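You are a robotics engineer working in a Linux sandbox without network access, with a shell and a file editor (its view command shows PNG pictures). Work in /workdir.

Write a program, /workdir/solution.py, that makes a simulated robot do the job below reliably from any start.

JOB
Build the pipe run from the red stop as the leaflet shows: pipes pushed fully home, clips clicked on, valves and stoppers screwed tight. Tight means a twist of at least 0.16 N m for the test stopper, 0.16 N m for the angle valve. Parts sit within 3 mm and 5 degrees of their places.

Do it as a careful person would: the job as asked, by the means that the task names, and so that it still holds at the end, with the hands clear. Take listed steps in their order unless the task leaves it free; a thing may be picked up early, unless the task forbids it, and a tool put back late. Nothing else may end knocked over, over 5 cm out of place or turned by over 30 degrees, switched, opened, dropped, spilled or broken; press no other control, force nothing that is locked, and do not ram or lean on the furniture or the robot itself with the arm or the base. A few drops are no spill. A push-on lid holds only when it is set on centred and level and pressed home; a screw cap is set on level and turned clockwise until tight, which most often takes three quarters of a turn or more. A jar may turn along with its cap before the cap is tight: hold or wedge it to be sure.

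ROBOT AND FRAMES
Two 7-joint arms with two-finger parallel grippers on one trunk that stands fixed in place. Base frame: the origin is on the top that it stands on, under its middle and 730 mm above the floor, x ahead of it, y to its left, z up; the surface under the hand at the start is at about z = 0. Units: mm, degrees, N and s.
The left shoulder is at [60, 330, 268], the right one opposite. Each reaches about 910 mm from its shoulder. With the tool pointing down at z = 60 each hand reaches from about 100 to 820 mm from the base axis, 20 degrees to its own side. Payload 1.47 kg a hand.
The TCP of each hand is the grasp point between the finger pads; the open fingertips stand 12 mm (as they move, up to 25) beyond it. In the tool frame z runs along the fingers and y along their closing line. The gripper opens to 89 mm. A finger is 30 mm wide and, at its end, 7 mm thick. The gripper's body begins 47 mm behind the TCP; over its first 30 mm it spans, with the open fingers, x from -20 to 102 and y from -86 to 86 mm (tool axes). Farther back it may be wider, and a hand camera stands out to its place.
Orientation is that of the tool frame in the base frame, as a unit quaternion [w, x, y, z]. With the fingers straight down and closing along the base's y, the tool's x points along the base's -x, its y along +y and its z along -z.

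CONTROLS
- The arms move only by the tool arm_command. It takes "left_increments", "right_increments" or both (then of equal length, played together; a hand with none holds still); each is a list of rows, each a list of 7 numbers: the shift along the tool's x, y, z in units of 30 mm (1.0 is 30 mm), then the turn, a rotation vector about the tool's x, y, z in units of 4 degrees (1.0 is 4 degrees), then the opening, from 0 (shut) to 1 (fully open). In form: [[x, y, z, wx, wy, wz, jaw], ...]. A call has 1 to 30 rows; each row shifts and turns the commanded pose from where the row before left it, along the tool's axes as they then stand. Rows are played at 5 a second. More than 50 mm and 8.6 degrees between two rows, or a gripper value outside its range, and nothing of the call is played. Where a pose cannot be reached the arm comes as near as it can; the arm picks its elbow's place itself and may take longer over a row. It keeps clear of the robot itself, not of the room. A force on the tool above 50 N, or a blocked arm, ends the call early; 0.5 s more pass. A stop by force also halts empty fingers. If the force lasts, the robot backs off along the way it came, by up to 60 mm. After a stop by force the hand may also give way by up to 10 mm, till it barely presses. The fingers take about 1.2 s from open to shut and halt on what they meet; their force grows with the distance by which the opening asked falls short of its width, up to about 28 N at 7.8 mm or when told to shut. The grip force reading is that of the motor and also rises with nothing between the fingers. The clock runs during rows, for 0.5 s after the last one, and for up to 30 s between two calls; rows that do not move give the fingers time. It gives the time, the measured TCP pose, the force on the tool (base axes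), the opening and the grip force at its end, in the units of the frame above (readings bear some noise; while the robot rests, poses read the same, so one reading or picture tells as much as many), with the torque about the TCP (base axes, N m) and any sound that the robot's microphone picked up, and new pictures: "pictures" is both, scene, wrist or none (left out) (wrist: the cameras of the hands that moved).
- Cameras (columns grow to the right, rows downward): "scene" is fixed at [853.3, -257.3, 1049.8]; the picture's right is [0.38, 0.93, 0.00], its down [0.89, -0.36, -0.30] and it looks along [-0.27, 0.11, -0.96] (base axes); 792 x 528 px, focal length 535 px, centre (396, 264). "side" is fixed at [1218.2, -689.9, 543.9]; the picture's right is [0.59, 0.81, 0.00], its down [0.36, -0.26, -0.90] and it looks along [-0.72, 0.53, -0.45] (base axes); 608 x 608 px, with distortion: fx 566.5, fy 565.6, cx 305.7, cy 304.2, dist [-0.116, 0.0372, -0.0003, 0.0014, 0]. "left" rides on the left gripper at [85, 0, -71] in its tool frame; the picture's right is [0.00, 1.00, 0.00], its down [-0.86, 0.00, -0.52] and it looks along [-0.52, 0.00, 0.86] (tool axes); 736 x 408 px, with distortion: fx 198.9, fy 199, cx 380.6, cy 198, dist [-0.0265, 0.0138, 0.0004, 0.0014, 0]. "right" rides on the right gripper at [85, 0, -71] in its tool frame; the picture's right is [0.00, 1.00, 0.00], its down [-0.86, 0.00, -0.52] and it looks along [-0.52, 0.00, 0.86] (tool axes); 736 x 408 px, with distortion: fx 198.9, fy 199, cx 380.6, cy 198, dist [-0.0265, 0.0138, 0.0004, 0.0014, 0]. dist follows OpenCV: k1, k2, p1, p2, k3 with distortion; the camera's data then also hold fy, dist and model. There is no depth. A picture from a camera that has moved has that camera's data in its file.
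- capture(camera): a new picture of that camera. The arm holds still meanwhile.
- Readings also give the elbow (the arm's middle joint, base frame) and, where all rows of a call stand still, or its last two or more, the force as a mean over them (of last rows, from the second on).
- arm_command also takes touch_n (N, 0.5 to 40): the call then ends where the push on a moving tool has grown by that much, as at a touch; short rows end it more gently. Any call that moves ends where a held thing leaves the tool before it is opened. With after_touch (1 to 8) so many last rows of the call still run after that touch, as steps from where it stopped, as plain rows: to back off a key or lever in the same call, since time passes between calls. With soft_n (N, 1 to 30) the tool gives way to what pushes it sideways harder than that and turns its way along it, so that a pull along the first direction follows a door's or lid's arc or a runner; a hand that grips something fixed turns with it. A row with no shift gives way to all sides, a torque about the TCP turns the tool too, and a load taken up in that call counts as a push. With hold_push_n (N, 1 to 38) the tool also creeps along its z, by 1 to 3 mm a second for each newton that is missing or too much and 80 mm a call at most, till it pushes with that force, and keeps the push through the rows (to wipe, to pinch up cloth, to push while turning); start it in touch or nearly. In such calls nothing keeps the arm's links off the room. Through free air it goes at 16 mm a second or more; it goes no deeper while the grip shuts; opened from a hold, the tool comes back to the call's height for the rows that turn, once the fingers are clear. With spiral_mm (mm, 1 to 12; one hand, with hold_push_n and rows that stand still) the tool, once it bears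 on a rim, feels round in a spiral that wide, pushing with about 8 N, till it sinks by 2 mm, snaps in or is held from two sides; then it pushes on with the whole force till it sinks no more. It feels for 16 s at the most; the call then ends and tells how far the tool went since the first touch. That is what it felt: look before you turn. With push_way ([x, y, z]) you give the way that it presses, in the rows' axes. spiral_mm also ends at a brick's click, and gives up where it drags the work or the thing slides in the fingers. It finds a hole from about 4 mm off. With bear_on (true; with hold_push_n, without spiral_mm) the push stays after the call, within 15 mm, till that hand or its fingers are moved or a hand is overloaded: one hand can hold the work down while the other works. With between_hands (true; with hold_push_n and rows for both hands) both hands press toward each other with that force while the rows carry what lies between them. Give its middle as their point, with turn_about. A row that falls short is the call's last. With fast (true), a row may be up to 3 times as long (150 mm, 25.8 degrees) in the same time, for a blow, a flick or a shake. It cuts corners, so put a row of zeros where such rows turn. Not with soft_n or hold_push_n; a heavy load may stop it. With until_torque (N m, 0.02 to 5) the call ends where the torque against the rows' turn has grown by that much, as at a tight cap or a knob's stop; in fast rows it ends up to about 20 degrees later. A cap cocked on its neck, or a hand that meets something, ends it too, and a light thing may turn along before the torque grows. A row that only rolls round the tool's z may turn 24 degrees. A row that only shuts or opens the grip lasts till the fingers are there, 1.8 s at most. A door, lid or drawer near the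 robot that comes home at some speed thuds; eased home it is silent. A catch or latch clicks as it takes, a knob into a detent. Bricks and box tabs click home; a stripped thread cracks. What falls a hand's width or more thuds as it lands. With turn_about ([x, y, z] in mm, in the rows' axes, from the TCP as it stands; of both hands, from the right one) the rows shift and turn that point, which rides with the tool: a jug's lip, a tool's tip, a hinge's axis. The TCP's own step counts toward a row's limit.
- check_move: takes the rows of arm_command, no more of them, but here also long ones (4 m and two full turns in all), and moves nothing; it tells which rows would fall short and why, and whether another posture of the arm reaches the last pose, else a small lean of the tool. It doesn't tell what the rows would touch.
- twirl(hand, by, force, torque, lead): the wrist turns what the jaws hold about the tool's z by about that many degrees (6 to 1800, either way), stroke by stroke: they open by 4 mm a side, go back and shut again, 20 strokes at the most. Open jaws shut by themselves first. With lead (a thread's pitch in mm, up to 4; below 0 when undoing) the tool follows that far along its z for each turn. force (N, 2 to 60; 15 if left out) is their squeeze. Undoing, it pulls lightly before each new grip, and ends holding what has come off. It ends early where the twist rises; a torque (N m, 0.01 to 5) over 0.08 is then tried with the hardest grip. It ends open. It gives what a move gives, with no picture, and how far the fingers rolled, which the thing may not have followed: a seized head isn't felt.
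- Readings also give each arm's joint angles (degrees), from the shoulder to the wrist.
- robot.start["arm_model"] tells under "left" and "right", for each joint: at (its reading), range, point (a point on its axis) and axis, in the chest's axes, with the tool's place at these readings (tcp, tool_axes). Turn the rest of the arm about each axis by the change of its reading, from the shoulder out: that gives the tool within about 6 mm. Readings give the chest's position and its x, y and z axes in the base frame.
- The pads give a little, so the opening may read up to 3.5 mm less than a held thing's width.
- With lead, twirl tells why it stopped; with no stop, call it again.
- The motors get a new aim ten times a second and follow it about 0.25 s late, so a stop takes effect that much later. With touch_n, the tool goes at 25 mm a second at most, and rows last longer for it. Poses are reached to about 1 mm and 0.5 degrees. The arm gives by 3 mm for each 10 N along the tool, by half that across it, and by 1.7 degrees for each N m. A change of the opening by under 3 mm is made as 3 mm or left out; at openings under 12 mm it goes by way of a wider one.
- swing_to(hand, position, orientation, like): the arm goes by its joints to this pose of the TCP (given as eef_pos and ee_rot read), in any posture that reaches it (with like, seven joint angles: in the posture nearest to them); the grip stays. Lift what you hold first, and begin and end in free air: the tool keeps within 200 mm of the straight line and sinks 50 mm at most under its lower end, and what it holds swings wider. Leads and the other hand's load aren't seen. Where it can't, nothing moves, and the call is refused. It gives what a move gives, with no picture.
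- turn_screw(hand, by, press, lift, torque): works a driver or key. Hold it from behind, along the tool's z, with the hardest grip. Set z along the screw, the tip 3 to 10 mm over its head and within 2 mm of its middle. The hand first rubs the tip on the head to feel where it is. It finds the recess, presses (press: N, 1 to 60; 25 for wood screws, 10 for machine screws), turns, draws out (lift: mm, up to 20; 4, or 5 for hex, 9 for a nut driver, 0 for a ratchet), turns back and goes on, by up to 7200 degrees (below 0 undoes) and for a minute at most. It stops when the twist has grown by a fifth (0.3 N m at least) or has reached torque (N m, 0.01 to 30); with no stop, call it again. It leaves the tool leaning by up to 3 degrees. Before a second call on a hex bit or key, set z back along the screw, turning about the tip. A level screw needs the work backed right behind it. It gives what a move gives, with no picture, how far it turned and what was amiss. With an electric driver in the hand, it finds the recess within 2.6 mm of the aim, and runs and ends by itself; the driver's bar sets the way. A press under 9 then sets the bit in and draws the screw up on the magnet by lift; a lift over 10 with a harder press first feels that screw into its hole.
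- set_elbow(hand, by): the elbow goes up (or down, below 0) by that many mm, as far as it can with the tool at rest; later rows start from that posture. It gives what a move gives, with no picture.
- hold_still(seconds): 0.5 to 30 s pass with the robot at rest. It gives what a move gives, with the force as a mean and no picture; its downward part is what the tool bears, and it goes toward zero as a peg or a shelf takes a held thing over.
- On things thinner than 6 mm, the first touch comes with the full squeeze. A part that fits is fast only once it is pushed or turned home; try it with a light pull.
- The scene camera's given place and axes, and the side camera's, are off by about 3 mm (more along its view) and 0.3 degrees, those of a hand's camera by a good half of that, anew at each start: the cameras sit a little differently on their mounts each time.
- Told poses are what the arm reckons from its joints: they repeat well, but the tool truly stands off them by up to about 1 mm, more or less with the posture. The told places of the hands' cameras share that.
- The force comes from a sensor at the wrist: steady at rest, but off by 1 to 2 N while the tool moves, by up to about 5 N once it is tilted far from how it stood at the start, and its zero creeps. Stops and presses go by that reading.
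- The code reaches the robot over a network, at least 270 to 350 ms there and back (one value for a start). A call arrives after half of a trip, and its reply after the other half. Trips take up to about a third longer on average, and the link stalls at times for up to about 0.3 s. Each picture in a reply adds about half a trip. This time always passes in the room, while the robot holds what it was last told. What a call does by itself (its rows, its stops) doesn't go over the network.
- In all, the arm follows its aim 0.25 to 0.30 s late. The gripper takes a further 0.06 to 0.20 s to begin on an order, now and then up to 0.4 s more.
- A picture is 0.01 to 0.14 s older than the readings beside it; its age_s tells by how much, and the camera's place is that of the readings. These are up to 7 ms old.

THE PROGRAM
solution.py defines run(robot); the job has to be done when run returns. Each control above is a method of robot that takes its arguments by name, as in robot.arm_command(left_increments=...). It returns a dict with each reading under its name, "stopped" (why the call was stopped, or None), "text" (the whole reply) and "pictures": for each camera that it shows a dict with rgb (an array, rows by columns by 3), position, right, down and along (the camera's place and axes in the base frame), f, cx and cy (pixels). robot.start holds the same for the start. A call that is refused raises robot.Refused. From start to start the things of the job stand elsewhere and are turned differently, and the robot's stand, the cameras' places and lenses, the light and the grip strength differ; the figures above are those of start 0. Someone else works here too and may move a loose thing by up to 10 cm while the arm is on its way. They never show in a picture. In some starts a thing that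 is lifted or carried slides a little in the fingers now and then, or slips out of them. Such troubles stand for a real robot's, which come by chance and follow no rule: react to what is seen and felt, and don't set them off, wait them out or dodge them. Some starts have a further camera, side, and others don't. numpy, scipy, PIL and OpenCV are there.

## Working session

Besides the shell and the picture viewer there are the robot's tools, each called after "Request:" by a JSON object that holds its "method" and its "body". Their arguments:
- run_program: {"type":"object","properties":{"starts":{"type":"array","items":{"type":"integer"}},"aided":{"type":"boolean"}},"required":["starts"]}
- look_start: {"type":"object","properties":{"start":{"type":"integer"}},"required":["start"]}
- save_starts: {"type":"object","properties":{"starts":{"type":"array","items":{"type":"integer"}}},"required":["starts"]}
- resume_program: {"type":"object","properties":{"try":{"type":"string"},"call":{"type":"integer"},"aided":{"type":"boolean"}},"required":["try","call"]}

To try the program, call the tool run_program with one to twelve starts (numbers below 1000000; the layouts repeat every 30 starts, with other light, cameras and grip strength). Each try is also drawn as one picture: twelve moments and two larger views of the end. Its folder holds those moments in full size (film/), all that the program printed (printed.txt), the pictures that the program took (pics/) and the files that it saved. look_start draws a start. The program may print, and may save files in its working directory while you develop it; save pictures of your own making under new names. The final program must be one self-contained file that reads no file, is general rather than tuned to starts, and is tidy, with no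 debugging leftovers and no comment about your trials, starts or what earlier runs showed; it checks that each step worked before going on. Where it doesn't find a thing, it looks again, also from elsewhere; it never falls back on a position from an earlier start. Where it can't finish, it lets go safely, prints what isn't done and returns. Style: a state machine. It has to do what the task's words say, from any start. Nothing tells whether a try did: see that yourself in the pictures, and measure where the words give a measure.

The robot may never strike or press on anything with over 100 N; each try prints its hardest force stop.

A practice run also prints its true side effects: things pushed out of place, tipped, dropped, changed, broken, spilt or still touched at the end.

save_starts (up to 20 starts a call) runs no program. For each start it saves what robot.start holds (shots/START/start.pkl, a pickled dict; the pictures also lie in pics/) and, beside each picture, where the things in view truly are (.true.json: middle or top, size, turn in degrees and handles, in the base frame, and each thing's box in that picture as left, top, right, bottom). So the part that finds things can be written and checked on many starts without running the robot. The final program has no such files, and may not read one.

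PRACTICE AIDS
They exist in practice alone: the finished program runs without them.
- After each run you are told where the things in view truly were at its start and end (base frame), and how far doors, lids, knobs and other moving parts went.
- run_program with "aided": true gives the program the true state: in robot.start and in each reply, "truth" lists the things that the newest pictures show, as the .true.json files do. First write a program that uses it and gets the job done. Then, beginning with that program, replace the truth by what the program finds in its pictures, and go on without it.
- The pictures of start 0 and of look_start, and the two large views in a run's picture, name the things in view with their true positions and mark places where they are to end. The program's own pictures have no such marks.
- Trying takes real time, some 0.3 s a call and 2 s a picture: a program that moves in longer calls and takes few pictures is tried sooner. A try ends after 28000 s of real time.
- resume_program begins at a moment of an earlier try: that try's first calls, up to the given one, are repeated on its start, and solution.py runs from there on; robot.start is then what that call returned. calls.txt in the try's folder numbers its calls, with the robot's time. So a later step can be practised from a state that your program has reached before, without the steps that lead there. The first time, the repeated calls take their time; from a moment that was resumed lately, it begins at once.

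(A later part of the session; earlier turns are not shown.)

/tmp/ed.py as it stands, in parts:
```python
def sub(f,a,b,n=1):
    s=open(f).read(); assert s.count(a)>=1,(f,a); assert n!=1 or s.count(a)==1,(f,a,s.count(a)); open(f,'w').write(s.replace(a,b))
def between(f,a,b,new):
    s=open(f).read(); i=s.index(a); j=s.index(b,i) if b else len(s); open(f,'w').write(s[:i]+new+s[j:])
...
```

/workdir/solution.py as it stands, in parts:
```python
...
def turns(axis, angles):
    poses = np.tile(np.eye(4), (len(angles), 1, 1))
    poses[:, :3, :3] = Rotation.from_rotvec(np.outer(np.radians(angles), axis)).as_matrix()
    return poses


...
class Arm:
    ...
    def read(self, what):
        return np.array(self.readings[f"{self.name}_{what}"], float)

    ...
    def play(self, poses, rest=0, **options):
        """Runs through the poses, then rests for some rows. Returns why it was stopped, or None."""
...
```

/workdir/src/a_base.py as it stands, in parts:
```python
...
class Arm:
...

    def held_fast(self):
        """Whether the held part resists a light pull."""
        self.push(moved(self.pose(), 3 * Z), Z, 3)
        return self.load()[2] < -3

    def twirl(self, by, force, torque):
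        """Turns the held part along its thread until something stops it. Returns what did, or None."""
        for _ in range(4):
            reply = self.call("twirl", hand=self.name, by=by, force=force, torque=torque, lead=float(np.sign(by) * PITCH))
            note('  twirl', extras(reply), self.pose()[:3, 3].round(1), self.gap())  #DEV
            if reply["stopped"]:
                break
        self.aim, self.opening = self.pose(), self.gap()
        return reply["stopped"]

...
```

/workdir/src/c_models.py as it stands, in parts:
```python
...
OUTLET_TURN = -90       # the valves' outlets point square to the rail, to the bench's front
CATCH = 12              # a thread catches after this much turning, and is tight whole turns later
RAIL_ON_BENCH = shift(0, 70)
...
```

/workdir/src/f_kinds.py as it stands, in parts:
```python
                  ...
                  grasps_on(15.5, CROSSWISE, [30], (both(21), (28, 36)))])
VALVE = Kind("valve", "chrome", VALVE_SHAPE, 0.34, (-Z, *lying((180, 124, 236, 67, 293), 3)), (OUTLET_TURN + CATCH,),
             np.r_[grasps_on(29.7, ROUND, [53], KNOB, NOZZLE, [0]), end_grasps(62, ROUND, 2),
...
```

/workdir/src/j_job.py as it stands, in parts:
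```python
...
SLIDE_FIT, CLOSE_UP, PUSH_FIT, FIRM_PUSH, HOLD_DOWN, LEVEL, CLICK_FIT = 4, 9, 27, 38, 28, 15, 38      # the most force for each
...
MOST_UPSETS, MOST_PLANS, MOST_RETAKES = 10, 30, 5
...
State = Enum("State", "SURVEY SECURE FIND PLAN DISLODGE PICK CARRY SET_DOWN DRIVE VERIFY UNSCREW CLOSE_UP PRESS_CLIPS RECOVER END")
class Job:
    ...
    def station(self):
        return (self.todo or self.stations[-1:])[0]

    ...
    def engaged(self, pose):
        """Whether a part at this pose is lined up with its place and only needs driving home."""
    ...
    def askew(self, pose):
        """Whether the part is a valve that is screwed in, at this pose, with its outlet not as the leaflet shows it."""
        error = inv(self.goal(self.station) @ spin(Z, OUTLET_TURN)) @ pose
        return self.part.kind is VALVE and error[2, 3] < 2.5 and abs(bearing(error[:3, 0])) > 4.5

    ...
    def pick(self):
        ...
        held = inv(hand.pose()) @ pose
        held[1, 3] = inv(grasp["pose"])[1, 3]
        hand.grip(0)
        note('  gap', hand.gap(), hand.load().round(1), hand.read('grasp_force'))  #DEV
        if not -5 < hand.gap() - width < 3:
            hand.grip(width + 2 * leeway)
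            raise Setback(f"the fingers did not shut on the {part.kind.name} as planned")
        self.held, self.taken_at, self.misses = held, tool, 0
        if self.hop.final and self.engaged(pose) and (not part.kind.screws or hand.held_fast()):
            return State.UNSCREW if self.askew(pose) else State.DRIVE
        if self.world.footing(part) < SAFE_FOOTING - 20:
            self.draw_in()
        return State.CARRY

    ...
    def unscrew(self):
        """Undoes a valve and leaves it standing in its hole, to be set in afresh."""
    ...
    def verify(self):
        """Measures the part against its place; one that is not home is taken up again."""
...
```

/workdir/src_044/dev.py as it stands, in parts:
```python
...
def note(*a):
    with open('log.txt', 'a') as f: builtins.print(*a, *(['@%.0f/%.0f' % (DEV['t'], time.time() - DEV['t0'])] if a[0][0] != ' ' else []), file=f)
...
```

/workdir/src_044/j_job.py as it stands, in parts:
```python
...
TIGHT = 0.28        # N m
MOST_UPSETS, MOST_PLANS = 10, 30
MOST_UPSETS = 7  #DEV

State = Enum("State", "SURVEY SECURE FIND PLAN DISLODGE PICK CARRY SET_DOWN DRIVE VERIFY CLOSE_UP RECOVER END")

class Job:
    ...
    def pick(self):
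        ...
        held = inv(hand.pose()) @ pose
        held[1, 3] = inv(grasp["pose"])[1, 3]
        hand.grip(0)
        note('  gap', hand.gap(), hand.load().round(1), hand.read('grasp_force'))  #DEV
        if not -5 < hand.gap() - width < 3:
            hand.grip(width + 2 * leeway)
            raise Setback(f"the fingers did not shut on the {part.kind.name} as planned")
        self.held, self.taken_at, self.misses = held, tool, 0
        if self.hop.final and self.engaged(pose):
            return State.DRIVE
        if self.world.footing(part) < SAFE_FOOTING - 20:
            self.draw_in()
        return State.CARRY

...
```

```bash
cd /workdir; cmp solution.py /tmp/final_044.py && echo same; cat src/j_job.py
```

```text
same


# ---------------------------------------------------------------------- job

@dataclass(eq=False)
class Station:
    """A step of the leaflet: a part of a kind goes to a place on the rail."""
    name: str
    kind: Kind
    place: np.ndarray
    entry: float = 0.0          # how far beyond its place it is set down, to be pushed toward the red stop
    base: "Station" = None      # what it is pushed or screwed into
    part: Part = None
    upsets: int = 0
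    plans: int = 0
    retakes: int = 0            # how often a part that stood in its thread was taken up again
    pressed: bool = False       # whether it has had the firm push that ends all doubt

    def hopeless(self):
        return self.upsets >= MOST_UPSETS or self.plans >= MOST_PLANS


def leaflet_steps():
    fittings = [Station(f"{kind.name} {number}", kind, shift(x, 0, RAIL_FLOOR) @ spin(Z, turn), entry)
                for kind, number, x, turn, entry
                in zip((ELBOW, TEE, TEE, ELBOW), (1, 1, 2, 2), STATIONS, (0, 0, 0, 180), (12, 22.5, 22.5, 22.5))]
    steps = fittings[:1]
    for k in range(3):
        steps += [Station(f"pipe {k + 1}", PIPE, shift(STATIONS[k] + 60, 0, PIPE_HEIGHT), 21.5, fittings[k]), fittings[k + 1]]
    steps += [Station(f"clip {k + 1}", CLIP, shift(x, 0, RAIL_FLOOR)) for k, x in enumerate(SEATS)]
    steps += [Station(f"{kind.name} on {fittings[k].name}", kind, fittings[k].place @ SCREW_SEAT, 0, fittings[k])
              for kind, k in ((VALVE, 1), (VALVE, 2), (STOPPER, 0), (STOPPER, 3))]
    return steps + [Station("closing up the run and checking the clips", None, fittings[3].place, 0, fittings[3])]


SCREW_SEAT = shift(z=RING_TOP - THREAD)
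VIEWS = np.array([shift(-75, 70), shift(-25, 0), shift(-75, -70)])
STOP_PLAY = 0.5     # the first elbow is left so far from the red stop; the first pipe's push closes the gap
RUN_PLAY = 0.8      # how much longer the run is at ease than when it is pressed against the red stop
RUN_UP = 11.5       # how far behind the last elbow's body the leaning fingers are set down
SIDESTEP = 60
TEETERING, SAFE_FOOTING = 4, 120        # distances behind the board's front edge
SLIDE_FIT, CLOSE_UP, PUSH_FIT, FIRM_PUSH, HOLD_DOWN, LEVEL, CLICK_FIT = 4, 9, 27, 38, 28, 15, 38      # the most force for each
TIGHT = 0.28        # N m
MOST_UPSETS, MOST_PLANS, MOST_RETAKES = 10, 30, 5
MOST_UPSETS = 7  #DEV

State = Enum("State", "SURVEY SECURE FIND PLAN DISLODGE PICK CARRY SET_DOWN DRIVE VERIFY UNSCREW CLOSE_UP PRESS_CLIPS RECOVER END")


class Job:
    """The state machine. Each state is a method that does its step, checks it and returns the next state."""

    def __init__(self, robot):
        readings = dict(robot.start)
        self.robot, self.hands = robot, [Hand(robot, name, readings) for name in ("left", "right")]
        self.world, self.stations, self.random = World(), leaflet_steps(), np.random.default_rng(0)
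        self.todo = list(self.stations)
        self.hand = self.hands[0]       # the hand at work
        self.part = None                # the part being worked on
        self.hop = None                 # the carry under way
        self.held = None                # the part's pose in the tool's frame while the hand holds it
        self.taken_at = None            # the tool's pose where it took the part
        self.misses = 0                 # how often the held part has landed too high
        self.vain_surveys = 0

    def run(self):
        state = State.SURVEY
        while state is not State.END:
            note(state.name, self.station.name)  #DEV
            try:
                state = getattr(self, state.name.lower())()
            except (Setback, self.robot.Refused) as trouble:
                print(f"{self.station.name}: {trouble}")
                note('SETBACK', trouble)  #DEV
                self.station.upsets += 1
                state = State.RECOVER if self.station.upsets < MOST_UPSETS + 3 else State.END
        print("Not done: " + ", ".join(station.name for station in self.todo) if self.todo else "The pipe run is built.")

    # Helpers

    @property
    def station(self):
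        return (self.todo or self.stations[-1:])[0]

    def luck(self, shape):
        """Noise for the choices, which grows with upsets and detours so that a failed way is not simply repeated."""
        return self.random.random(shape) * min(self.station.upsets + self.station.plans // 5, 3)

    def goal(self, station):
        """Where a step's part is to end; what goes into a fitting follows that fitting."""
        if station.kind.screws:
            return placed(self.world.rail, (station.base.part.pose @ SCREW_SEAT)[:3, 3])
        return moved(self.world.rail @ station.place, self.along() * (self.creep(station.base) if station.base else 0))

    def creep(self, station):
        """How far a fitted part stands beyond its place, along the rail."""
        return (station.part.pose - self.world.rail @ station.place)[:3, 3] @ self.along()

    def short_by(self, pose):
        """How far a part at this pose still has to go toward the red stop."""
        return (pose - self.goal(self.station))[:3, 3] @ self.along()

    def along(self):
        return self.world.rail[:3, 0]

    def planner(self, part):
        mine = part.kind is self.station.kind
        return Planner(self.hands, self.world.terrain(part), self.world.bench, part.kind,
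                       self.goal(self.station) if mine else part.pose, self.along() * self.station.entry, self.luck)

    def helper(self):
        return next(hand for hand in self.hands if hand is not self.hand)

    def use(self, hand):
        """Puts a hand to work, with the other one out of its way."""
        self.hand = hand
        if not self.helper().parked:
            self.helper().park(self.world.terrain())
        return hand

    def view(self, place):
        """Three close pictures of a place from different sides."""
        terrain, options = self.world.terrain(), []
        for hand, turn in product(self.hands, range(-140, 141, 20)):
            views = placed(spin(Z, bearing(place - hand.shoulder) + turn) @ DOWN, (*place[:2], 88)) @ VIEWS
            rise = max(0, 12 - clearance(terrain, views, hand_points(FULL_GAP, 0)))
            views = shift(z=rise) @ views
            cost = rise / 10 + abs(turn) / 50 + 30 * np.exp(-hand.ease(views).min() / 6) - place[1] * hand.side / 100
            options.append((cost + 2 * hand.parked + self.luck(()), hand, views))
        _, hand, views = min(options, key=lambda option: option[0])
        self.use(hand)
        pictures = []
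        for view in views:
            hand.travel(terrain, view)
            pictures.append(hand.look())
        return pictures

    def examine(self, part):
        """Looks closely at a loose part, and at its neighbours if they show. Tells whether it is there."""
        pictures = self.view(part.place)
        self.world.align(pictures, part.place)
        for picture, other in product(pictures, self.world.parts):
            picture.cover(other.prisms() if other is not part and (other.fitted or other.fresh) else [])
        if not self.world.recognise(part, pictures):
            part.kind, part.doubt = None, 2
            return False
        for other in self.world.loose():
            if not other.fresh and other.distance(part.place) < 100 and other in self.world.parts:
                self.world.recognise(other, pictures, thorough=False)
        return True

    def fingertip_pose(self, hand, terrain, places):
        """The best pose for touching one of the places from above with shut fingers; each place comes with a cost."""
        tools = every([shift(*place[:3]) for place in places], shift(z=fingertip(0)) @ ROUND @ DOWN)
        costs = strain(terrain, hand, shift(z=3) @ tools, np.zeros(len(tools)))[0] + np.repeat(places[:, 3], len(ROUND))
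        costs += np.abs(hand.posture(tools)[:, 6]) / 100
        return costs.min(), tools[costs.argmin()]

    def touch(self, hand, terrain, tool, coming_from=0 * X, beyond=4):
        """Sets the shut fingers on a top where the tool pose says that it is. Tells whether it is there."""
        hand.grip(0)
        hover = moved(tool, Z * max(15, 12 - clearance(terrain, tool, hand.outline())))
        hand.travel(terrain, moved(hover, coming_from))
        hand.move(hover, step=15, rest=1)
        height = hand.lower(tool, beyond)
        if height > 3.5:
            raise Setback("the fingertips met something on the way down")
        return height > -3.5

    def engaged(self, pose):
        """Whether a part at this pose is lined up with its place and only needs driving home."""
        station = self.station
        for twin in self.goal(station) @ turns(Z, station.kind.twins):
            error = inv(twin) @ pose
            x, y, z = (pose - twin)[:3, 3] @ self.world.rail[:3, :3]
            upright = angle_between(error[:3, 2], Z) < 8 or station.kind is PIPE
            if upright and (station.kind.screws or angle_between(error[:3, 0], X) < 8):
                if station.entry:
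                    return -5 < x < station.entry - 5.5 and abs(y) < 5 and -5 < z < (8 if station.kind is PIPE and x < 12 else 5)
                return np.hypot(x, y) < 2.5 and z < (7.5 if station.kind.screws else 3.5)
        return False

    def askew(self, pose):
        """Whether the part is a valve that is screwed in, at this pose, with its outlet not as the leaflet shows it."""
        error = inv(self.goal(self.station) @ spin(Z, OUTLET_TURN)) @ pose
        return self.part.kind is VALVE and error[2, 3] < 2.5 and abs(bearing(error[:3, 0])) > 4.5

    # States

    def survey(self):
        """Finds the bench and the loose parts, roughly, with the scene camera."""
        world = self.world
        for hand in self.hands:
            hand.park(Terrain([]) if world.bench is None else world.terrain())
        picture = Picture(self.robot.capture(camera="scene")["pictures"]["scene"])
        seen, first = find_bench(picture), world.bench is None
        if first:
            world.bench = placed(spin(Z, bearing(seen[:3, 0])), (*seen[:2, 3], 0))
            world.rail, world.leaflet = world.bench @ RAIL_ON_BENCH, find_leaflet(picture, seen)
            for hand in self.hands if world.leaflet is not None else ():
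                hand.hurdle = world.bench @ world.leaflet @ LEAFLET_TOP
            place = apply(world.rail, X * STATIONS[0])
            pictures = self.view(place)
            world.align(pictures, place, spans=range(-12, 13, 6))
            note('  bench', world.bench[:3, 3].round(1), turn_of(world.bench).round(2), 'rail', world.rail[:3, 3].round(1), turn_of(world.rail).round(2), support(RAIL, world.rail, pictures))  #DEV
            if support(RAIL, world.rail, pictures)[0] < 0.3:
                self.hand.park(world.terrain())
                world.bench = None
                raise Setback("the rail was not found")
        world.parts = [part for part in world.parts if part.kind or part.doubt == 2 and self.vain_surveys < 2]
        for part in world.parts:
            part.fresh = False
        wanted = [station.kind.material for station in self.todo if station.kind]
        world.add_spots(world.spots(picture, seen), wanted)
        if self.vain_surveys:
            for x in (-300, -100, 100, 300):
                hand = self.use(max(self.hands, key=lambda hand: hand.side * apply(world.bench, X * x)[1]))
                place = apply(world.bench, np.array([x, -30, 260]))
                hand.travel(world.terrain(), placed(spin(Z, bearing(place - hand.shoulder)) @ DOWN, place))
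                world.add_spots(world.spots(hand.look(), world.bench), [])
        note('  parts', ' '.join('%s%s(%d %d)' % (p.material[:2], '?' * p.doubt, *p.place[:2]) for p in world.parts if not p.fitted))  #DEV
        return State.SECURE

    def secure(self):
        """Brings in a part that teeters on the board's front edge, from where the work could shake it off the table."""
        world = self.world
        for part in sorted(world.loose(), key=world.footing):
            suspect = world.footing(part) < (TEETERING if part.kind else TEETERING + 12) and part in world.parts
            if suspect and self.examine(part) and world.footing(part) < TEETERING:
                self.part, self.hop = part, self.planner(part).aside(part.pose, part.place)
                note('  securing', part.kind.name, self.hop and (self.hop.cost, self.hop.grasp['width'], self.hop.target[:3, 3]))  #DEV
                if self.hop:
                    return State.PICK
        return State.FIND

    def find(self):
        """Takes the parts in the order in which they lie; looks closely at the next and at what is near it or its place."""
        kind = self.station.kind
        if self.station.hopeless():
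            return State.RECOVER
        if kind is None:
            return State.CLOSE_UP
        goal = self.goal(self.station)[:3, 3]
        choice = [part for part in self.world.parts if part.material == kind.material and not part.fitted and part.doubt < 2
                  and (part.kind in (None, kind) or self.vain_surveys and not part.fresh)]
        if not choice:
            self.vain_surveys += 1
            raise Setback(f"no {kind.name} was found")
        self.part = min(choice, key=lambda part: (part is not self.part, part.doubt, part.place @ self.along()))
        likely = not self.part.doubt
        if not self.examine(self.part):
            return State.SURVEY if likely else State.FIND
        if self.part.kind is not kind:
            return State.FIND
        for other in self.world.loose():
            if not other.fresh and min(other.distance(self.part.place), other.distance(goal)) < 85 and other in self.world.parts:
                self.examine(other)
        self.vain_surveys = 0
        return State.PLAN

    def plan(self):
        """Chooses the next carry: for the part itself, or for a neighbour that is in the way."""
        part, goal = self.part, self.goal(self.station)
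        self.station.plans += 1
        if self.engaged(part.pose) and not (part.kind.screws or part.kind is PIPE and self.station.pressed):
            return State.DRIVE
        others = [other for other in self.world.loose() if other is not part and other.kind]
        path = apply(np.array([goal, moved(goal, self.along() * self.station.entry)]), part.kind.shape.points)
        free = Terrain([prism for other in others for prism in other.prisms()]).above(path, 4).min() > 0
        self.hop = self.planner(part).plan(part.pose) if free else None
        near = [(other.distance(place), other, place) for other in others for place in (part.place, goal[:3, 3])[1 - free:]]
        for distance, other, place in sorted(near, key=lambda entry: entry[0]):
            if not self.hop and distance < 110 and (other.fresh or self.examine(other)):
                self.part, self.hop = other, self.planner(other).aside(other.pose, place)
< truncated lines 278-404 >
...in (firm, slid))
        a, b = (support(shape, pose, [picture])[0] for pose in (firm, slid))  #DEV
        for tag, pose, sh, ev in ('firm', firm, a, evidence), ('slid', slid, b, rival):  #DEV
            d = inv(pads) @ pose @ inv(tool @ self.held) @ pads  #DEV
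            note('  in hand', tag, 'plain %.2f ev %.0f' % (sh / self.part.kind.plain, ev), d[:3, 3].round(1), turn_of(d).round(1), versus(self.part.kind, pose))  #DEV
        has_slid = rival > (evidence + 15 if self.misses and self.part.kind is not PIPE else 1.25 * evidence + 35)
        return inv(tool) @ (slid if has_slid else firm), has_slid

    def measure(self, part, pictures, shifts=(0, -2.5, 2.5, 5)):
        """Follows a fitting that may have crept along the rail."""
        starts = [moved(part.pose, self.along() * x) for x in shifts]
        part.put(locate(part.kind.shape, starts, pictures, (2, 1, 0.2, 0, 0, 1)))
        note('  measure', part.kind.name, (inv(self.world.rail) @ part.pose)[:3, 3].round(1), versus(part.kind, part.pose))  #DEV

    def set_down(self):
        """Lowers the part by touch and lets go unless it is to be driven home; if it lands too high, it is measured anew."""
        part, hop, hand = self.part, self.hop, self.hand
        tool = self.set_in_pose() @ inv(self.held)
        hand.move(moved(placed(tool, hand.aim[:3, 3]), (tool - hand.pose())[:3, 3] * (1, 1, 0)))
        if part.kind is PIPE:       # it lands off its middle, and would pivot under a firmer touch
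            hand.lower(moved(tool, 3.5 * Z))
            hand.push(moved(tool, -6 * Z), -Z, 1.2)
        else:
            hand.lower(tool, beyond=6)
        note('  landed %.1f' % (hand.pose() - tool)[2, 3], hand.load().round(1), (hand.pose() - tool)[:2, 3].round(1))  #DEV
        if part.kind.screws and hop.target[2, 2] > 0.9 and self.taken_at is not None:
            down = self.find_hole(tool)
        else:
            down = (hand.pose() - tool)[2, 3] < (4.8 if hop.final and part.kind is CLIP else 3.5 if hop.final else 8)
        if not down and self.taken_at is not None:
            self.misses += 1
            if self.misses > 2:
                raise Setback(f"the {part.kind.name} did not sink into its place")
            return State.CARRY
        hand.relax()
        part.put(hand.pose() @ self.held)
        if hop.final and part.kind is not CLIP:
            return State.DRIVE
        self.let_go()
        return State.DRIVE if hop.final else State.FIND

    def find_hole(self, tool):
        """Tells whether the held part's thread stands in its hole, after feeling round for it if it is on the rim."""
        hand = self.hand
        for felt_round in (False, True):
            height = (hand.pose() - tool)[2, 3]
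            if height < THREAD - 2.4 or height < THREAD + 3 and hand.hemmed_in(self.world.rail[:3, 1]):
                return True
            if felt_round or height > THREAD + 6:
                return False
            hand.play([], rest=3, hold_push_n=6, spiral_mm=5, push_way=(-hand.pose()[2, :3]).tolist())
            note('  spiral', (hand.pose() - tool)[:3, 3].round(1), hand.load().round(1))  #DEV
            hand.aim = hand.pose()
            hand.relax()

    def let_go(self):
        hand, part = self.hand, self.part
        part.put(hand.pose() @ self.held)
        leeway = strain(self.world.terrain(part), hand, moved(hand.pose(), Z)[None], self.hop.grasp["width"][None])[1][0]
        self.held, part.fresh = None, False
        hand.grip(hand.gap() + 2 + 2 * leeway)
        hand.withdraw(self.world.terrain())

    def drive(self):
        """Pushes, clicks or screws the part home."""
        station = self.station
        if station.kind is CLIP:
            clicked, station.pressed = self.click_on(station) or station.pressed, True
            if not clicked:
                raise Setback("no click was heard")
        elif station.kind.screws:
            self.screw_in()
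        elif self.held is None:
            self.press_home()
        elif station.kind is PIPE:
            self.hold_down(station.base.part)
            self.push_home(PUSH_FIT, beyond=10, tries=3)
            self.hand.press(SLIDE_FIT)      # lays the pipe level on its seat
            note('  levelled', self.hand.pose()[:3, 3], self.hand.load().round(1))  #DEV
            self.hand.relax()
            self.stand_back()
            self.let_go()
        else:
            self.push_home(SLIDE_FIT, beyond=-STOP_PLAY if station is self.stations[0] else 4, tries=8)
            self.let_go()
        return State.VERIFY

    def push_home(self, force, beyond, tries):
        """Pushes the held part toward the red stop, at most so far beyond its place; feels about if it catches on a rim."""
        hand, along = self.hand, self.along()
        home = self.hop.target @ inv(self.held)
        home[2, 3] = hand.pose()[2, 3]
        for y, z in [(0, 0), (1.5, 0), (-1.5, 0), (0, 2.5), (2, 2.5), (-2, 2.5), (3, 0), (-3, 0)][:tries]:
            aim = moved(home, self.world.rail[:3, :3] @ (-beyond, y, z))
            hand.settle(aim[:3, 3] + along * ((hand.pose() - aim)[:3, 3] @ along + 2.5 * bool(y or z)))
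            hand.push(aim, -along, force)
            note('  pushed to', ((hand.pose() - home)[:3, 3] @ self.world.rail[:3, :3]).round(1), hand.load().round(1), (y, z))  #DEV
            hand.relax()
            note('  relaxed', ((hand.pose() - home)[:3, 3] @ self.world.rail[:3, :3]).round(1), hand.load().round(1), self.helper().load().round(1))  #DEV
            if (hand.pose() - home)[:3, 3] @ along < 9:
                break

    def press_home(self):
        """Levels a part that has stopped short in the run, and pushes it on."""
        station, part = self.station, self.part
        if part.kind is not PIPE and (part.pose - self.goal(station))[2, 3] > 1.5:
            self.press_on(apply(part.pose, Z * RING_TOP), LEVEL)
        last = next((step.part for step in reversed(self.stations) if step.part and step.kind in (ELBOW, TEE)), None)
        self.push_from_behind(part, self.short_by(part.pose) + 15, FIRM_PUSH if last else SLIDE_FIT, held_down=last)
        station.pressed = True

    def push_from_behind(self, part, stroke, force, lean=0, held_down=None):
        """Pushes a part in the run toward the red stop with the edge of the shut fingers, up to a stroke or a force."""
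        rail, along, terrain = self.world.rail, self.along(), self.world.terrain()
        hand = self.use(max(self.hands, key=lambda hand: hand.side * along[1]))
        back = apply(inv(rail) @ part.pose, part.kind.shape.points)[:, 0].max()
        tools = rail @ shift(back + 19, 0, PIPE_HEIGHT - 5) @ spin(Y, lean) @ shift(z=fingertip(0)) @ LENGTHWISE @ DOWN
        tool = tools[hand.ease(tools).argmax()]
        self.touch(hand, terrain, tool, beyond=0)
        if held_down:
            self.hold_down(held_down)
        hand.push(moved(tool, -along * stroke), -along, force)
        note('  pushed from behind', ((hand.pose() - tool)[:3, 3] @ rail[:3, :3]).round(1), hand.load().round(1))  #DEV
        hand.relax(resting=0)
        hand.nudge(3 * along)
        self.stand_back()
        hand.withdraw(terrain)

    def hold_down(self, fitting):
        """Presses on a fitting with the other hand's shut fingers, so that neither it tips nor the board slides."""
        helper = self.helper()
        tip = placed(self.world.rail, apply(fitting.pose, Z * RING_TOP)) @ shift(6, 0, 2.8) @ spin(Y, -45)
        tools = tip @ CROSSWISE @ DOWN @ shift(z=-fingertip(0))
        if not self.touch(helper, self.world.terrain(self.part), tools[helper.ease(tools).argmax()], -SIDESTEP * self.along()):
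            raise Setback(f"the {fitting.kind.name} could not be held down")
        helper.press(HOLD_DOWN)
        note('  holding', helper.pose()[:3, 3], helper.load().round(1))  #DEV

    def stand_back(self):
        """Takes the other hand out of the way."""
        helper, terrain = self.helper(), self.world.terrain(self.part)
        if not helper.parked:
            helper.relax(resting=0)
            helper.nudge(20 * Z, step=10)
            helper.nudge(SIDESTEP * helper.side * Y)
            helper.withdraw(terrain)
            helper.park(terrain)

    def press_on(self, top, force):
        """Presses on a part's top with the shut fingers. Tells whether it clicked."""
        terrain = self.world.terrain()
        options = [(*self.fingertip_pose(hand, terrain, np.array([[*top, hand.parked]])), hand) for hand in self.hands]
        cost, tool, hand = min(options, key=lambda option: option[0])
        if np.isinf(cost):
            raise Setback("there is no room to press")
        snaps = hand.snaps
        self.touch(self.use(hand), terrain, tool)
        hand.press(force)
        note('  pressed %.1f' % (hand.pose() - tool)[2, 3], hand.load().round(1), 'snaps', hand.snaps - snaps, hand.name, 'cost %.1f yaw %.0f' % (cost, bearing(tool[:3, 0])))  #DEV
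        hand.withdraw(terrain)
        return hand.snaps > snaps

    def click_on(self, station):
        return self.press_on(apply(self.goal(station), Z * CLIP_TOP), CLICK_FIT)

    def screw_in(self):
        """Starts the thread slowly, so that it catches where it is expected to, and then turns the part tight."""
        hand = self.hand
        hand.press(2)
        hand.play(hand.aim @ turns(Z, range(2, 2 * CATCH + 1, 2)), until_torque=0.15)
        note('  started', hand.load().round(1), hand.read('moment'), extras(hand.readings))  #DEV
        stopped = hand.twirl(1500, force=15, torque=TIGHT)
        note('  creep %.1f' % ((hand.pose() - self.world.rail @ self.station.place)[:3, 3] @ self.along()))  #DEV
        self.part.put(self.goal(self.station) @ spin(Z, OUTLET_TURN))
        self.held = None
        hand.withdraw(self.world.terrain())
        if "torque" not in (stopped or ""):
            raise Setback(f"the {self.part.kind.name} did not come tight")

    def unscrew(self):
        """Undoes a valve and leaves it standing in its hole, to be set in afresh."""
        self.hand.relax(resting=0)
        self.hand.twirl(-1500, force=30, torque=0.7)
        self.hand.grip(0)
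        self.hand.press(1)
        self.let_go()
        return State.VERIFY

    def verify(self):
        """Measures the part against its place; one that is not home is taken up again."""
        station, part, world = self.station, self.part, self.world
        shape, place = part.kind.shape, self.goal(station)[:3, 3] + self.along() * 22 * (part.kind is PIPE)
        pictures = self.view(place)
        world.align(pictures, place)
        if station.base:
            self.measure(station.base.part, pictures)
        if part.kind is PIPE:
            for picture in pictures:
                picture.cover(station.base.part.prisms())
        goal = self.goal(station)
        if station.entry:
            skews = [shift(-47) @ spin((0, *skew)) @ shift(47) for skew in product((0, -2.5), (0, -2.5, 2.5))]
            starts = every([moved(goal, self.along() * x) for x in range(-3, 25, 3)], skews if part.kind is PIPE else skews[:1])
        else:
            starts = every([moved(goal, Z * z) for z in (0, 3, 6)], turns(Z, range(0, 360, 15) if part.kind is VALVE else [0]))
        pose = locate(shape, starts, pictures, (3, 3, 3, 3, 3, 15 if part.kind is VALVE else 5))
        x, y, z = (pose - goal)[:3, 3] @ world.rail[:3, :3]
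        plain = support(shape, pose, pictures)[0] / part.kind.plain
        note('  verify plain %.2f' % plain, np.round((x, y, z), 1), turn_of(inv(goal) @ pose).round(1), versus(part.kind, pose))  #DEV
        if plain < (0.65 if part.kind is PIPE else 0.45):
            raise Setback(f"the {part.kind.name} is not at its place")
        part.put(pose)
        if part.kind.screws and self.engaged(pose) and (z > 2.5 or self.askew(pose)) and station.retakes < MOST_RETAKES:
            print(f"{station.name}: " + ("the outlet points the wrong way" if z < 2.5 else "it is not screwed in"))
            station.retakes += 1
            return State.PLAN
        short = station.entry and x > (2.6 if station.pressed else 1.4)
        if short or abs(y) > 3 or z > (2.5 if part.kind is PIPE or part.kind.screws else 1.5) or not self.engaged(pose):
            if station.entry and self.engaged(pose) and not station.pressed:
                return State.DRIVE
            raise Setback(f"the {part.kind.name} is not home")
        if self.askew(pose):
            print(f"Not done: the outlet of the {station.name} does not point as the leaflet shows")
        station.part, part.fitted, self.part = part, True, None
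        if part.kind in (ELBOW, TEE):
            part.put(part.kind.squared(pose))
        self.todo.remove(station)
        return State.FIND

    def close_up(self):
        """Screwing can draw the fittings apart along the rail; if it has, pushes the run back against the red stop."""
        last = self.station.base
        for allowed, force in ((2, CLOSE_UP), (2.5, LEVEL), (4, None)):
            pictures = self.view(last.part.place)
            self.world.align(pictures, last.part.place)
            self.measure(last.part, pictures, np.arange(-7.5, 6, 2.5))
            note('  creep of the run %.1f' % self.creep(last))  #DEV
            if self.creep(last) < allowed:
                return State.PRESS_CLIPS
            if force:
                self.push_from_behind(last.part, RUN_UP + self.creep(last) - RUN_PLAY, force, lean=20)
        self.hand.park(self.world.terrain())
        return State.END

    def press_clips(self):
        """Work on a fitting can pry a clip loose without a sound, so each is pressed home once more."""
        for station in self.stations:
            if station.kind is CLIP and self.click_on(station):
                print(f"{station.name}: it had come loose and is clicked on again")
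        self.hand.park(self.world.terrain())
        self.todo.remove(self.station)
        return State.END

    def recover(self):
        """Gets the hands free after an upset. A part that is still held goes back to where it was taken."""
        hand, world = self.hand, self.world
        if self.held is not None:
            hand.aim = hand.pose()
            self.stand_back()
            hand.grip(0)
            if hand.gap() < 5:
                self.held = None
            elif self.engaged(hand.pose() @ self.held):
                self.let_go()
            elif self.taken_at is not None:
                self.hop, self.taken_at = replace(self.hop, target=self.taken_at @ self.held, final=False), None
                return State.CARRY
            else:
                hand.lower(moved(hand.pose(), -150 * Z))
                self.let_go()
        for hand in self.hands:
            if not hand.parked and world.bench is not None:
                hand.withdraw(world.terrain())
                hand.park(world.terrain())
        return State.END if self.station.hopeless() else State.SURVEY


def run(robot):
    Job(robot).run()
```

```bash
cd /workdir; cp -r src src_057; cat > /tmp/e1.py <<'EOF'
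exec(open('/tmp/ed.py').read())
sub(C,"CATCH = 12              # a thread catches after this much turning, and is tight whole turns later","OVERRUN = 2             # a thread comes tight this much short of whole turns from where its part was set in")
sub(C,"OVERRUN = 2   ","SHORTFALL = 2 ")
sub(F,"(OUTLET_TURN + CATCH,)","(OUTLET_TURN - SHORTFALL,)")
between(A,"    def held_fast(self):","    def twirl(","")
sub(J,"    retakes: int = 0            # how often a part that stood in its thread was taken up again\n","")
sub(J,"MOST_UPSETS, MOST_PLANS, MOST_RETAKES = 10, 30, 5","MOST_UPSETS, MOST_PLANS = 10, 30")
sub(J," VERIFY UNSCREW CLOSE_UP"," VERIFY CLOSE_UP")
sub(J,"""        if self.hop.final and self.engaged(pose) and (not part.kind.screws or hand.held_fast()):
            return State.UNSCREW if self.askew(pose) else State.DRIVE
""","""        if self.hop.final and self.engaged(pose):
            return State.DRIVE
""")
sub(J,'''        """Starts the thread slowly, so that it catches where it is expected to, and then turns the part tight."""\n''','')
between(J,"        hand.play(hand.aim @ turns(Z, range(2, 2 * CATCH","        stopped = hand.twirl(1500","")
between(J,"    def unscrew(self):","    def verify(self):","")
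between(J,"        if part.kind.screws and self.engaged(pose) and (z > 2.5 or self.askew(pose))","        short = station.entry","")
sub(J,"Work on a fitting can pry a clip loose without a sound, so","Work on a fitting can pry a clip loose, so")
EOF
python /tmp/e1.py; ./mk final; python /tmp/unused.py; grep -n "CATCH\|SHORTFALL\|OUTLET_TURN\|retakes\|held_fast" solution.py; sed -n '/def plan(self):/,/def measure/p' src/j_job.py | tail -n +14; cat src/h_planner.py
```

```text
search {'score'}
undefined {'creases'}
436:OUTLET_TURN = -90       # the valves' outlets point square to the rail, to the bench's front
437:SHORTFALL = 2           # a thread comes tight this much short of whole turns from where its part was set in
793:VALVE = Kind("valve", "chrome", VALVE_SHAPE, 0.34, (-Z, *lying((180, 124, 236, 67, 293), 3)), (OUTLET_TURN - SHORTFALL,),
1354:        error = inv(self.goal(self.station) @ spin(Z, OUTLET_TURN)) @ pose
1714:        self.part.put(self.goal(self.station) @ spin(Z, OUTLET_TURN))
                self.part, self.hop = other, self.planner(other).aside(other.pose, place)
        if not self.hop and free:
            self.part, self.hop = part, self.planner(part).aside(part.pose, part.place)
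        if not self.hop:
            self.part = part if free or not others else min(others, key=lambda other: other.distance(goal[:3, 3]))
            return State.DISLODGE
        note('  hop', self.part.kind.name, self.hop.arm.name, 'cost %.1f final %s width %.0f' % (self.hop.cost, self.hop.final, self.hop.grasp['width']), 'lean %.0f -> %.0f' % tuple(angle_between((p @ self.hop.grasp['pose'])[:3, 2], -Z) for p in (self.part.pose, self.hop.target)), self.hop.grasp['pose'][:3, 3].round(), 'to', self.hop.target[:3, 3].round())  #DEV
        return State.PICK

    def dislodge(self):
        """Slides a part that offers no grasp a little way toward open ground, with the side of the shut fingers."""
        part, terrain, others = self.part, self.world.terrain(), self.world.terrain(self.part)
        points, options = apply(part.pose, part.kind.shape.points), []
        for hand, turn, across, up in product(self.hands, ROUND, CROSSWISE, (-4, 2)):
            way = turn[:3, 0]
            behind = part.place + way * ((points - part.place) @ way).min() + Z * (up + fingertip(0))
            tools = np.array([placed(turn @ across @ DOWN, behind + way * far) for far in (-22, -8, 6, 20)])
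            cost = strain(terrain, hand, tools[:1], np.zeros(1))[0][0] + strain(others, hand, tools, np.zeros(4))[0].max()
            cost += sum(max(0, -others.above(points + way * far)) for far in (10, 20, 30)) + up / 3
            x, y, _ = apply(inv(self.world.bench), part.place + 30 * way)
            options.append((cost + max(abs(x) - 480, abs(y) - 160, 0) / 3 + self.luck(()), hand, tools[0], way))
        cost, hand, tool, way = min(options, key=lambda option: option[0])
        if np.isinf(cost):
            raise Setback(f"the {part.kind.name} can be neither grasped nor pushed")
        self.touch(self.use(hand), terrain, tool, beyond=0)
        hand.feel(42 * way, 6, 3)
        note('  dislodged', hand.name, 'cost %.1f' % cost, way.round(1), (hand.pose() - tool)[:3, 3].round(1), hand.load().round(1))  #DEV
        hand.nudge(-5 * way)
        hand.withdraw(terrain)
        part.put(moved(part.pose, 20 * way))
        return State.FIND

    def pick(self):
        """Checks from above that the part is still there, and takes it."""
        part, grasp, hand = self.part, self.hop.grasp, self.use(self.hop.arm)
        shape, width, terrain = part.kind.shape, grasp["width"], self.world.terrain()
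        tool = part.pose @ grasp["pose"]
        leeway = strain(self.world.terrain(part), hand, tool[None], width[None])[1][0]
        rise = Z * max(15, 12 - clearance(terrain, tool, hand_points(width, (FULL_GAP - width) / 2)))
        hand.travel(terrain, moved(tool, rise))
        pictures = [hand.look()]
        before = part.pose  #DEV
        self.world.align(pictures, part.place)
        note('  part moved', (part.pose - before)[:3, 3].round(1))  #DEV
        pose = refine(shape, part.pose, pictures, (1.5, 1.5, 0.3, 0, 0, 2), shift(*part.place))
        note('  hover plain %.2f' % (support(shape, pose, pictures)[0] / part.kind.plain), (pose - part.pose)[:3, 3].round(1), 'leeway', leeway, versus(part.kind, pose))  #DEV
        if support(shape, pose, pictures)[0] < 0.33 * part.kind.plain:
            raise Setback(f"the {part.kind.name} is no longer where it was")
        part.put(pose)
        tool = pose @ grasp["pose"]
        hand.grip(width + 2 * leeway)
        hand.move(moved(tool, rise))
        if hand.lower(tool) > 2.5:
            raise Setback("the fingers met something on the way down")
        held = inv(hand.pose()) @ pose
        held[1, 3] = inv(grasp["pose"])[1, 3]
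        hand.grip(0)
        note('  gap', hand.gap(), hand.load().round(1), hand.read('grasp_force'))  #DEV
        if not -5 < hand.gap() - width < 3:
            hand.grip(width + 2 * leeway)
            raise Setback(f"the fingers did not shut on the {part.kind.name} as planned")
        self.held, self.taken_at, self.misses = held, tool, 0
        if self.hop.final and self.engaged(pose):
            return State.DRIVE
        if self.world.footing(part) < SAFE_FOOTING - 20:
            self.draw_in()
        return State.CARRY

    def draw_in(self):
        """Brings the held part in from the front edge before it is lifted high, so that it could not fall off the table."""
        hand, terrain = self.hand, self.world.terrain(self.part)
        inward = self.world.bench[:3, 1] * (SAFE_FOOTING - self.world.footing(self.part))
        points = np.vstack([hand.outline(), apply(self.held, self.part.kind.shape.points)])
        for rise, share in sorted(product(range(10, 50, 4), (1, 0.6)), key=lambda option: option[0] - 30 * option[1]):
            path = np.array([moved(hand.pose(), Z * rise + inward * far) for far in np.linspace(0, share, 25)])
            if terrain.above(apply(path, points), 4).min() > 5 and hand.ease(path).min() > 0:
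                hand.nudge(Z * rise, step=15)
                hand.feel(inward * share, 6, 5)
                note('  drawn in', rise, (inward * share).round(), (hand.pose() - path[-1])[:3, 3].round(1))  #DEV
                return

    def carry(self):
        """Brings the part over its target and measures both."""
        part, hop, hand = self.part, self.hop, self.hand
        terrain = self.world.terrain(part)
        for _ in range(3):
            tool, load = self.set_in_pose() @ inv(self.held), apply(self.held, part.kind.shape.points)
            rise = max(12 - clearance(terrain, tool, np.vstack([hand.outline(), load])), 25 - terrain.above(apply(tool, load), 8))
            hand.travel(terrain, moved(tool, Z * rise), load)
            picture = hand.look()
            if hand.gap() < hop.grasp["width"] / 2:
                raise Setback(f"the {part.kind.name} has slipped out")
            self.held, slid = self.find_in_hand(picture)
            if not slid:
                break
            if self.taken_at is None:
                hop.target = tool @ self.held
            elif not self.can_set_down(terrain):
                raise Setback(f"the {part.kind.name} slid too far in the fingers")
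        picture.cover(part.kind.shape.at(hand.pose() @ self.held))
        bench, goal = self.world.bench, self.goal(self.station)
        self.world.align([picture], hop.target[:3, 3])
        if hop.final and part.kind.screws:
            self.measure(self.station.base.part, [picture])
        before = hop.target  #DEV
        hop.target = self.goal(self.station) @ inv(goal) @ hop.target if hop.final else self.world.bench @ inv(bench) @ hop.target
        note('  target moved', (hop.target - before)[:3, 3].round(1))  #DEV
        return State.SET_DOWN

    def set_in_pose(self):
        return moved(self.hop.target, self.along() * self.station.entry * self.hop.final)

    def can_set_down(self, terrain):
        tools = shift(z=1.5) @ np.array([self.set_in_pose(), self.hop.target]) @ inv(self.held)
        axial = angle_between(self.held[:3, 2], -Z) < 4 and np.hypot(*self.held[:2, 3]) < 3
        return (np.isfinite(strain(terrain, self.hand, tools, np.full(2, self.hop.grasp["width"]))[0]).all()
                and (axial or not (self.hop.final and self.part.kind.screws)))

    def find_in_hand(self, picture):
        """The held part's pose in the tool's frame, and whether it has slid from where it was."""
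        shape, tool = self.part.kind.shape, self.hand.pose()
        pads = tool @ shift(z=fingertip(self.hand.gap()) - 9)
        twists = turns(Z, range(-12, 13, 4) if self.part.kind in (ELBOW, TEE) else [0])     # they are held by a round neck
        firm = locate(shape, tool @ self.held @ twists, [picture], (0.6, 0.4, 0.6, 0.7, 1, 1), pads)
        plumb = pads @ spin(Y, angle_about(pads[:3, 1], pads[:3, 2], -Z))
        starts = [plumb @ shift(z=sag) @ spin(Y, turn) @ inv(plumb) @ firm for sag, turn in product((0, 4, 8), range(-24, 25, 8))]
        slid = locate(shape, starts, [picture], (0.8, 0.4, 3, 0.7, 8, 1), plumb)
        evidence, rival = (support(shape, pose, [picture])[1] for pose in (firm, slid))
        a, b = (support(shape, pose, [picture])[0] for pose in (firm, slid))  #DEV
        for tag, pose, sh, ev in ('firm', firm, a, evidence), ('slid', slid, b, rival):  #DEV
            d = inv(pads) @ pose @ inv(tool @ self.held) @ pads  #DEV
            note('  in hand', tag, 'plain %.2f ev %.0f' % (sh / self.part.kind.plain, ev), d[:3, 3].round(1), turn_of(d).round(1), versus(self.part.kind, pose))  #DEV
        has_slid = rival > (evidence + 15 if self.misses and self.part.kind is not PIPE else 1.25 * evidence + 35)
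        return inv(tool) @ (slid if has_slid else firm), has_slid

    def measure(self, part, pictures, shifts=(0, -2.5, 2.5, 5)):


# ----------------------------------------------------------------- planning

def strain(terrain, arm, tools, widths):
    """How awkward it is to hold the tool so, infinite where it can't be done, and the leeway for the fingers."""
    costs, leeways = np.full(len(tools), np.inf), np.full(len(tools), 3.0)
    lean, ease = angle_between(tools[:, :3, 2], -Z), np.zeros(len(tools))
    upright = (lean < 73) & (np.abs(tools[:, 2, 1]) < 0.18)
    ease[upright] = arm.ease(tools[upright])
    for width, (leeway, extra) in product(np.unique(widths), ((6, 0), (3, 2))):
        left = np.flatnonzero((widths == width) & (ease > 0) & np.isinf(costs))
        for some in np.array_split(left, len(left) // 300 + 1):
            room = terrain.room(apply(tools[some], hand_points(width, leeway)))
            costs[some], leeways[some] = extra + np.array([np.inf, 2, 0.7, 0])[np.int32(room)], leeway
    close = np.isfinite(costs) & (ease < BERTH)
    if close.any():
        costs[close] += 0.9 * np.maximum(BERTH - arm.reach(arm.posture(tools[close]))[1], 0)
    return costs + 3 * np.exp(-np.maximum(ease, 0) / 8) + (lean / 55) ** 2 + 5 * np.abs(tools[:, 2, 1]), leeways


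@dataclass
class Hop:
    """One carry: an arm takes the part with a grasp and sets it down, at its goal or to take it afresh."""
    cost: float
    arm: Arm
    grasp: np.void
    target: np.ndarray
    final: bool


class Planner:
    """Finds the carries that bring a part from how it lies to its goal."""

    HOP_COST = 5

    def __init__(self, arms, terrain, bench, kind, goal, entry, luck):
        self.arms, self.terrain, self.kind, self.goal, self.entry, self.luck = arms, terrain, kind, goal, entry, luck
        yaws, self.outline, self.bench = turns(Z, range(0, 360, 20)), kind.shape.points[::5], bench
        self.spots = every([bench @ shift(*spot) for spot in grid(both(350), (-130, 140), 45, BOARD_TOP).reshape(-1, 3)], yaws)
        self.stages = [self.free_places(tipped(down, -Z)) for down in kind.downs]
        if kind.screws:
            holes = every(bench @ BLOCKS @ shift(z=BLOCK_TOP - THREAD), yaws)
            self.stages[0] = holes[terrain.above(apply(holes, self.outline[self.outline[:, 2] > THREAD]), 4) > -1]

    def free_places(self, pose):
        """The poses on open board that are tilted like this one."""
        poses = self.spots @ self.kind.resting(pose)
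        return poses[self.terrain.above(apply(poses, self.outline), 8) > -1]

    def best(self, arm, grasps, costs, targets, offsets=((0, 0, 0),)):
        """For each target, the cheapest of the grasps with which the arm can put the part there."""
        if not len(grasps):
            return []
        tools, widths = every(targets, grasps["pose"]), np.tile(grasps["width"], len(targets))
        worst = np.max([strain(self.terrain, arm, shift(*offset) @ tools, widths)[0] for offset in offsets], axis=0)
        totals = worst.reshape(len(targets), -1) + costs + self.luck(len(costs)) + self.luck((len(targets), 1))
        return [(total.min(), grasps[total.argmin()], target) for total, target in zip(totals, targets)
                if np.isfinite(total.min())]

    def holds(self, pose):
        """For each arm, the grasps by which it can take the part as it lies, with their costs."""
        grasps = self.kind.grasps
        for arm in self.arms:
            costs = strain(self.terrain, arm, pose @ grasps["pose"], grasps["width"])[0] + grasps["flaw"]
            yield arm, grasps[np.isfinite(costs)], costs[np.isfinite(costs)]

    def handicap(self, arm, tools):
        """What it costs to drive the part home with the tool at these poses in the goal's frame."""
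        if self.kind.screws:
            axial = (angle_between(tools[:, :3, 2], -Z) < 3) & (np.hypot(*tools[:, :2, 3].T) < 2)
            return np.where(axial, np.abs(tools[:, 0, 1]), np.inf)
        if self.kind is PIPE:       # the other hand needs room to hold the fitting down, and a shallow grasp slips
            overhang = -apply(tools, hand_points(15, 0))[..., 0].min(1)
            shallow = np.maximum((tools @ shift(z=fingertip(15)))[:, 2, 3] + 5.5, 0)
            return np.where((overhang < 63) & (arm.side * self.entry[1] > 0), overhang / 20 + 2 * shallow, np.inf)
        return 4 * np.abs(tools[:, 1, 1]) * (self.kind is not CLIP)     # a push across the pads would pivot a fitting

    def finishes(self, arm, grasps, costs):
        hops = []
        for twin in turns(Z, self.kind.twins) if len(grasps) else ():
            totals = costs + self.handicap(arm, twin @ grasps["pose"])
            few = np.argsort(totals)[:min(300, np.isfinite(totals).sum())]
            hops += [Hop(cost, arm, grasp, target, True) for cost, grasp, target
                     in self.best(arm, grasps[few], totals[few], [self.goal @ twin], (0 * X, self.entry))]
        return hops

    def stopovers(self, arm, grasps, costs, pose, stages):
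        if not len(stages):
            return []
        tools = stages[0] @ grasps["pose"]
        usable = np.flatnonzero((tools[:, 2, 2] < -0.3) & (np.abs(tools[:, 2, 1]) < 0.18))
        usable = usable[apply(tools[usable], hand_points(30, 3)[::3])[..., 2].min(1) > BOARD_TOP]
        few = usable[np.argsort(costs[usable] + 3 * tools[usable, 2, 2])[:max(10, 4000 // len(stages))]]
        return [Hop(cost + self.detour(pose, target), arm, grasp, target, False)
                for cost, grasp, target in self.best(arm, grasps[few], costs[few], stages)]

    def detour(self, pose, stage):
        """What it costs to go by way of a place: the distances, and more if it is near the board's front edge."""
        there, onward = (np.linalg.norm((stage - end)[:2, 3]) for end in (pose, self.goal))
        return (there + 1.5 * onward) / 250 + 2.5 * ((inv(self.bench) @ stage)[1, 3] < -115)

    def route(self, holds, pose, stops):
        """The first carry of the cheapest way with so many stops, bearing the cost of all; None if there is none."""
        if stops == 0:
            hops = [hop for hold in holds for hop in self.finishes(*hold)]
        else:
            tries = [hop for hold, stages in product(holds, self.stages[:1] if stops == 1 else self.stages[1:])
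                     for hop in self.stopovers(*hold, pose, stages)]
            tries.sort(key=lambda hop: hop.cost)
            hops = []
            for hop in tries[:4] + tries[4::len(tries) // 16 + 1]:
                onward = self.route(list(self.holds(hop.target)), hop.target, stops - 1)
                if onward:
                    hops.append(replace(hop, cost=hop.cost + self.HOP_COST + onward.cost))
                if len(hops) == 4:
                    break
        return min(hops, key=lambda hop: hop.cost, default=None)

    def aside(self, pose, away):
        """The easiest carry to any free place that is well away from a point; the part may stay tilted as it is."""
        far = [poses[np.linalg.norm((poses[:, :3, 3] - away)[:, :2], axis=1) > 110]
               for poses in (*self.stages, self.free_places(pose))]
        hops = [hop for hold, stages in product(self.holds(pose), far) for hop in self.stopovers(*hold, pose, stages)]
        return min(hops, key=lambda hop: hop.cost, default=None)

    def plan(self, pose):
        """The next carry for a part that lies at a pose."""
        holds, hops = list(self.holds(pose)), []
        for stops in range(3):
            hops += filter(None, [self.route(holds, pose, stops)])
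            if hops and min(hop.cost for hop in hops) < 9 * (stops + 1) + 3:
                break
        return min(hops, key=lambda hop: hop.cost, default=None)
```

```bash
cd /workdir; grep -n "creases" solution.py | head -4; ls -ld --time-style=full-iso runs/* | tail -32 | awk '{print $7,$9}'; nproc; uptime; ls runs/044* | head -30
```

```text
349:    def __init__(self, *prisms, creases=True):
357:        self.sharp &= creases
396:        """The outline and creases that show from the eye: points, tangents and the lengths they stand for."""
454:             *[box((x - 3.9, x + 3.9), both(7.2), (RAIL_FLOOR, 28.7)) for x in SEATS], creases=False)
22:27:50.712423374 runs/043_start142
22:21:36.124409683 runs/043_start143
22:28:33.792424949 runs/043_start145
22:19:20.368404721 runs/043_start146
22:18:30.904402914 runs/043_start147
22:28:15.972424297 runs/043_start150
22:25:01.800417201 runs/043_start152
02:13:20.352917872 runs/044_start213
02:02:09.220893342 runs/044_start214
02:12:40.840916427 runs/044_start215
02:02:04.556893172 runs/044_start216
02:03:43.584896791 runs/044_start217
02:08:24.132907045 runs/044_start218
01:58:08.320884538 runs/044_start219
01:55:42.264879199 runs/044_start220
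01:59:36.876887774 runs/044_start221
02:07:08.944904297 runs/044_start222
02:06:28.424902816 runs/044_start223
02:04:44.908899033 runs/044_start224
03:17:20.301058219 runs/045_start217
03:19:58.841064013 runs/046_start217
03:40:46.317109607 runs/047_start217
03:53:58.269138553 runs/048_start217
04:10:31.501174854 runs/049_start217
04:13:58.665182426 runs/050_start217
04:19:27.237194435 runs/051_start217
05:02:13.109288216 runs/052_start121
05:05:56.973296398 runs/053_start121
05:19:14.013325529 runs/054_start121
05:24:58.377338115 runs/055_start217
05:29:28.641347993 runs/056_start121
09:46:25.337911461 runs/057_start121
2
 11:19:37 up 1 day,  9:36,  0 users,  load average: 0.00, 0.00, 0.00
runs/044_start213:
calls.txt
film
film.png
pics
printed.txt
solution.py

runs/044_start214:
calls.txt
film
film.png
pics
printed.txt
solution.py

runs/044_start215:
calls.txt
film
film.png
pics
printed.txt
solution.py

runs/044_start216:
calls.txt
film
film.png
pics
printed.txt
```

```bash
cd /workdir; cp solution.py /tmp/final_058.py; cp -r src src_058; grep -c "DEV\|note(" solution.py
```

```text
0
```

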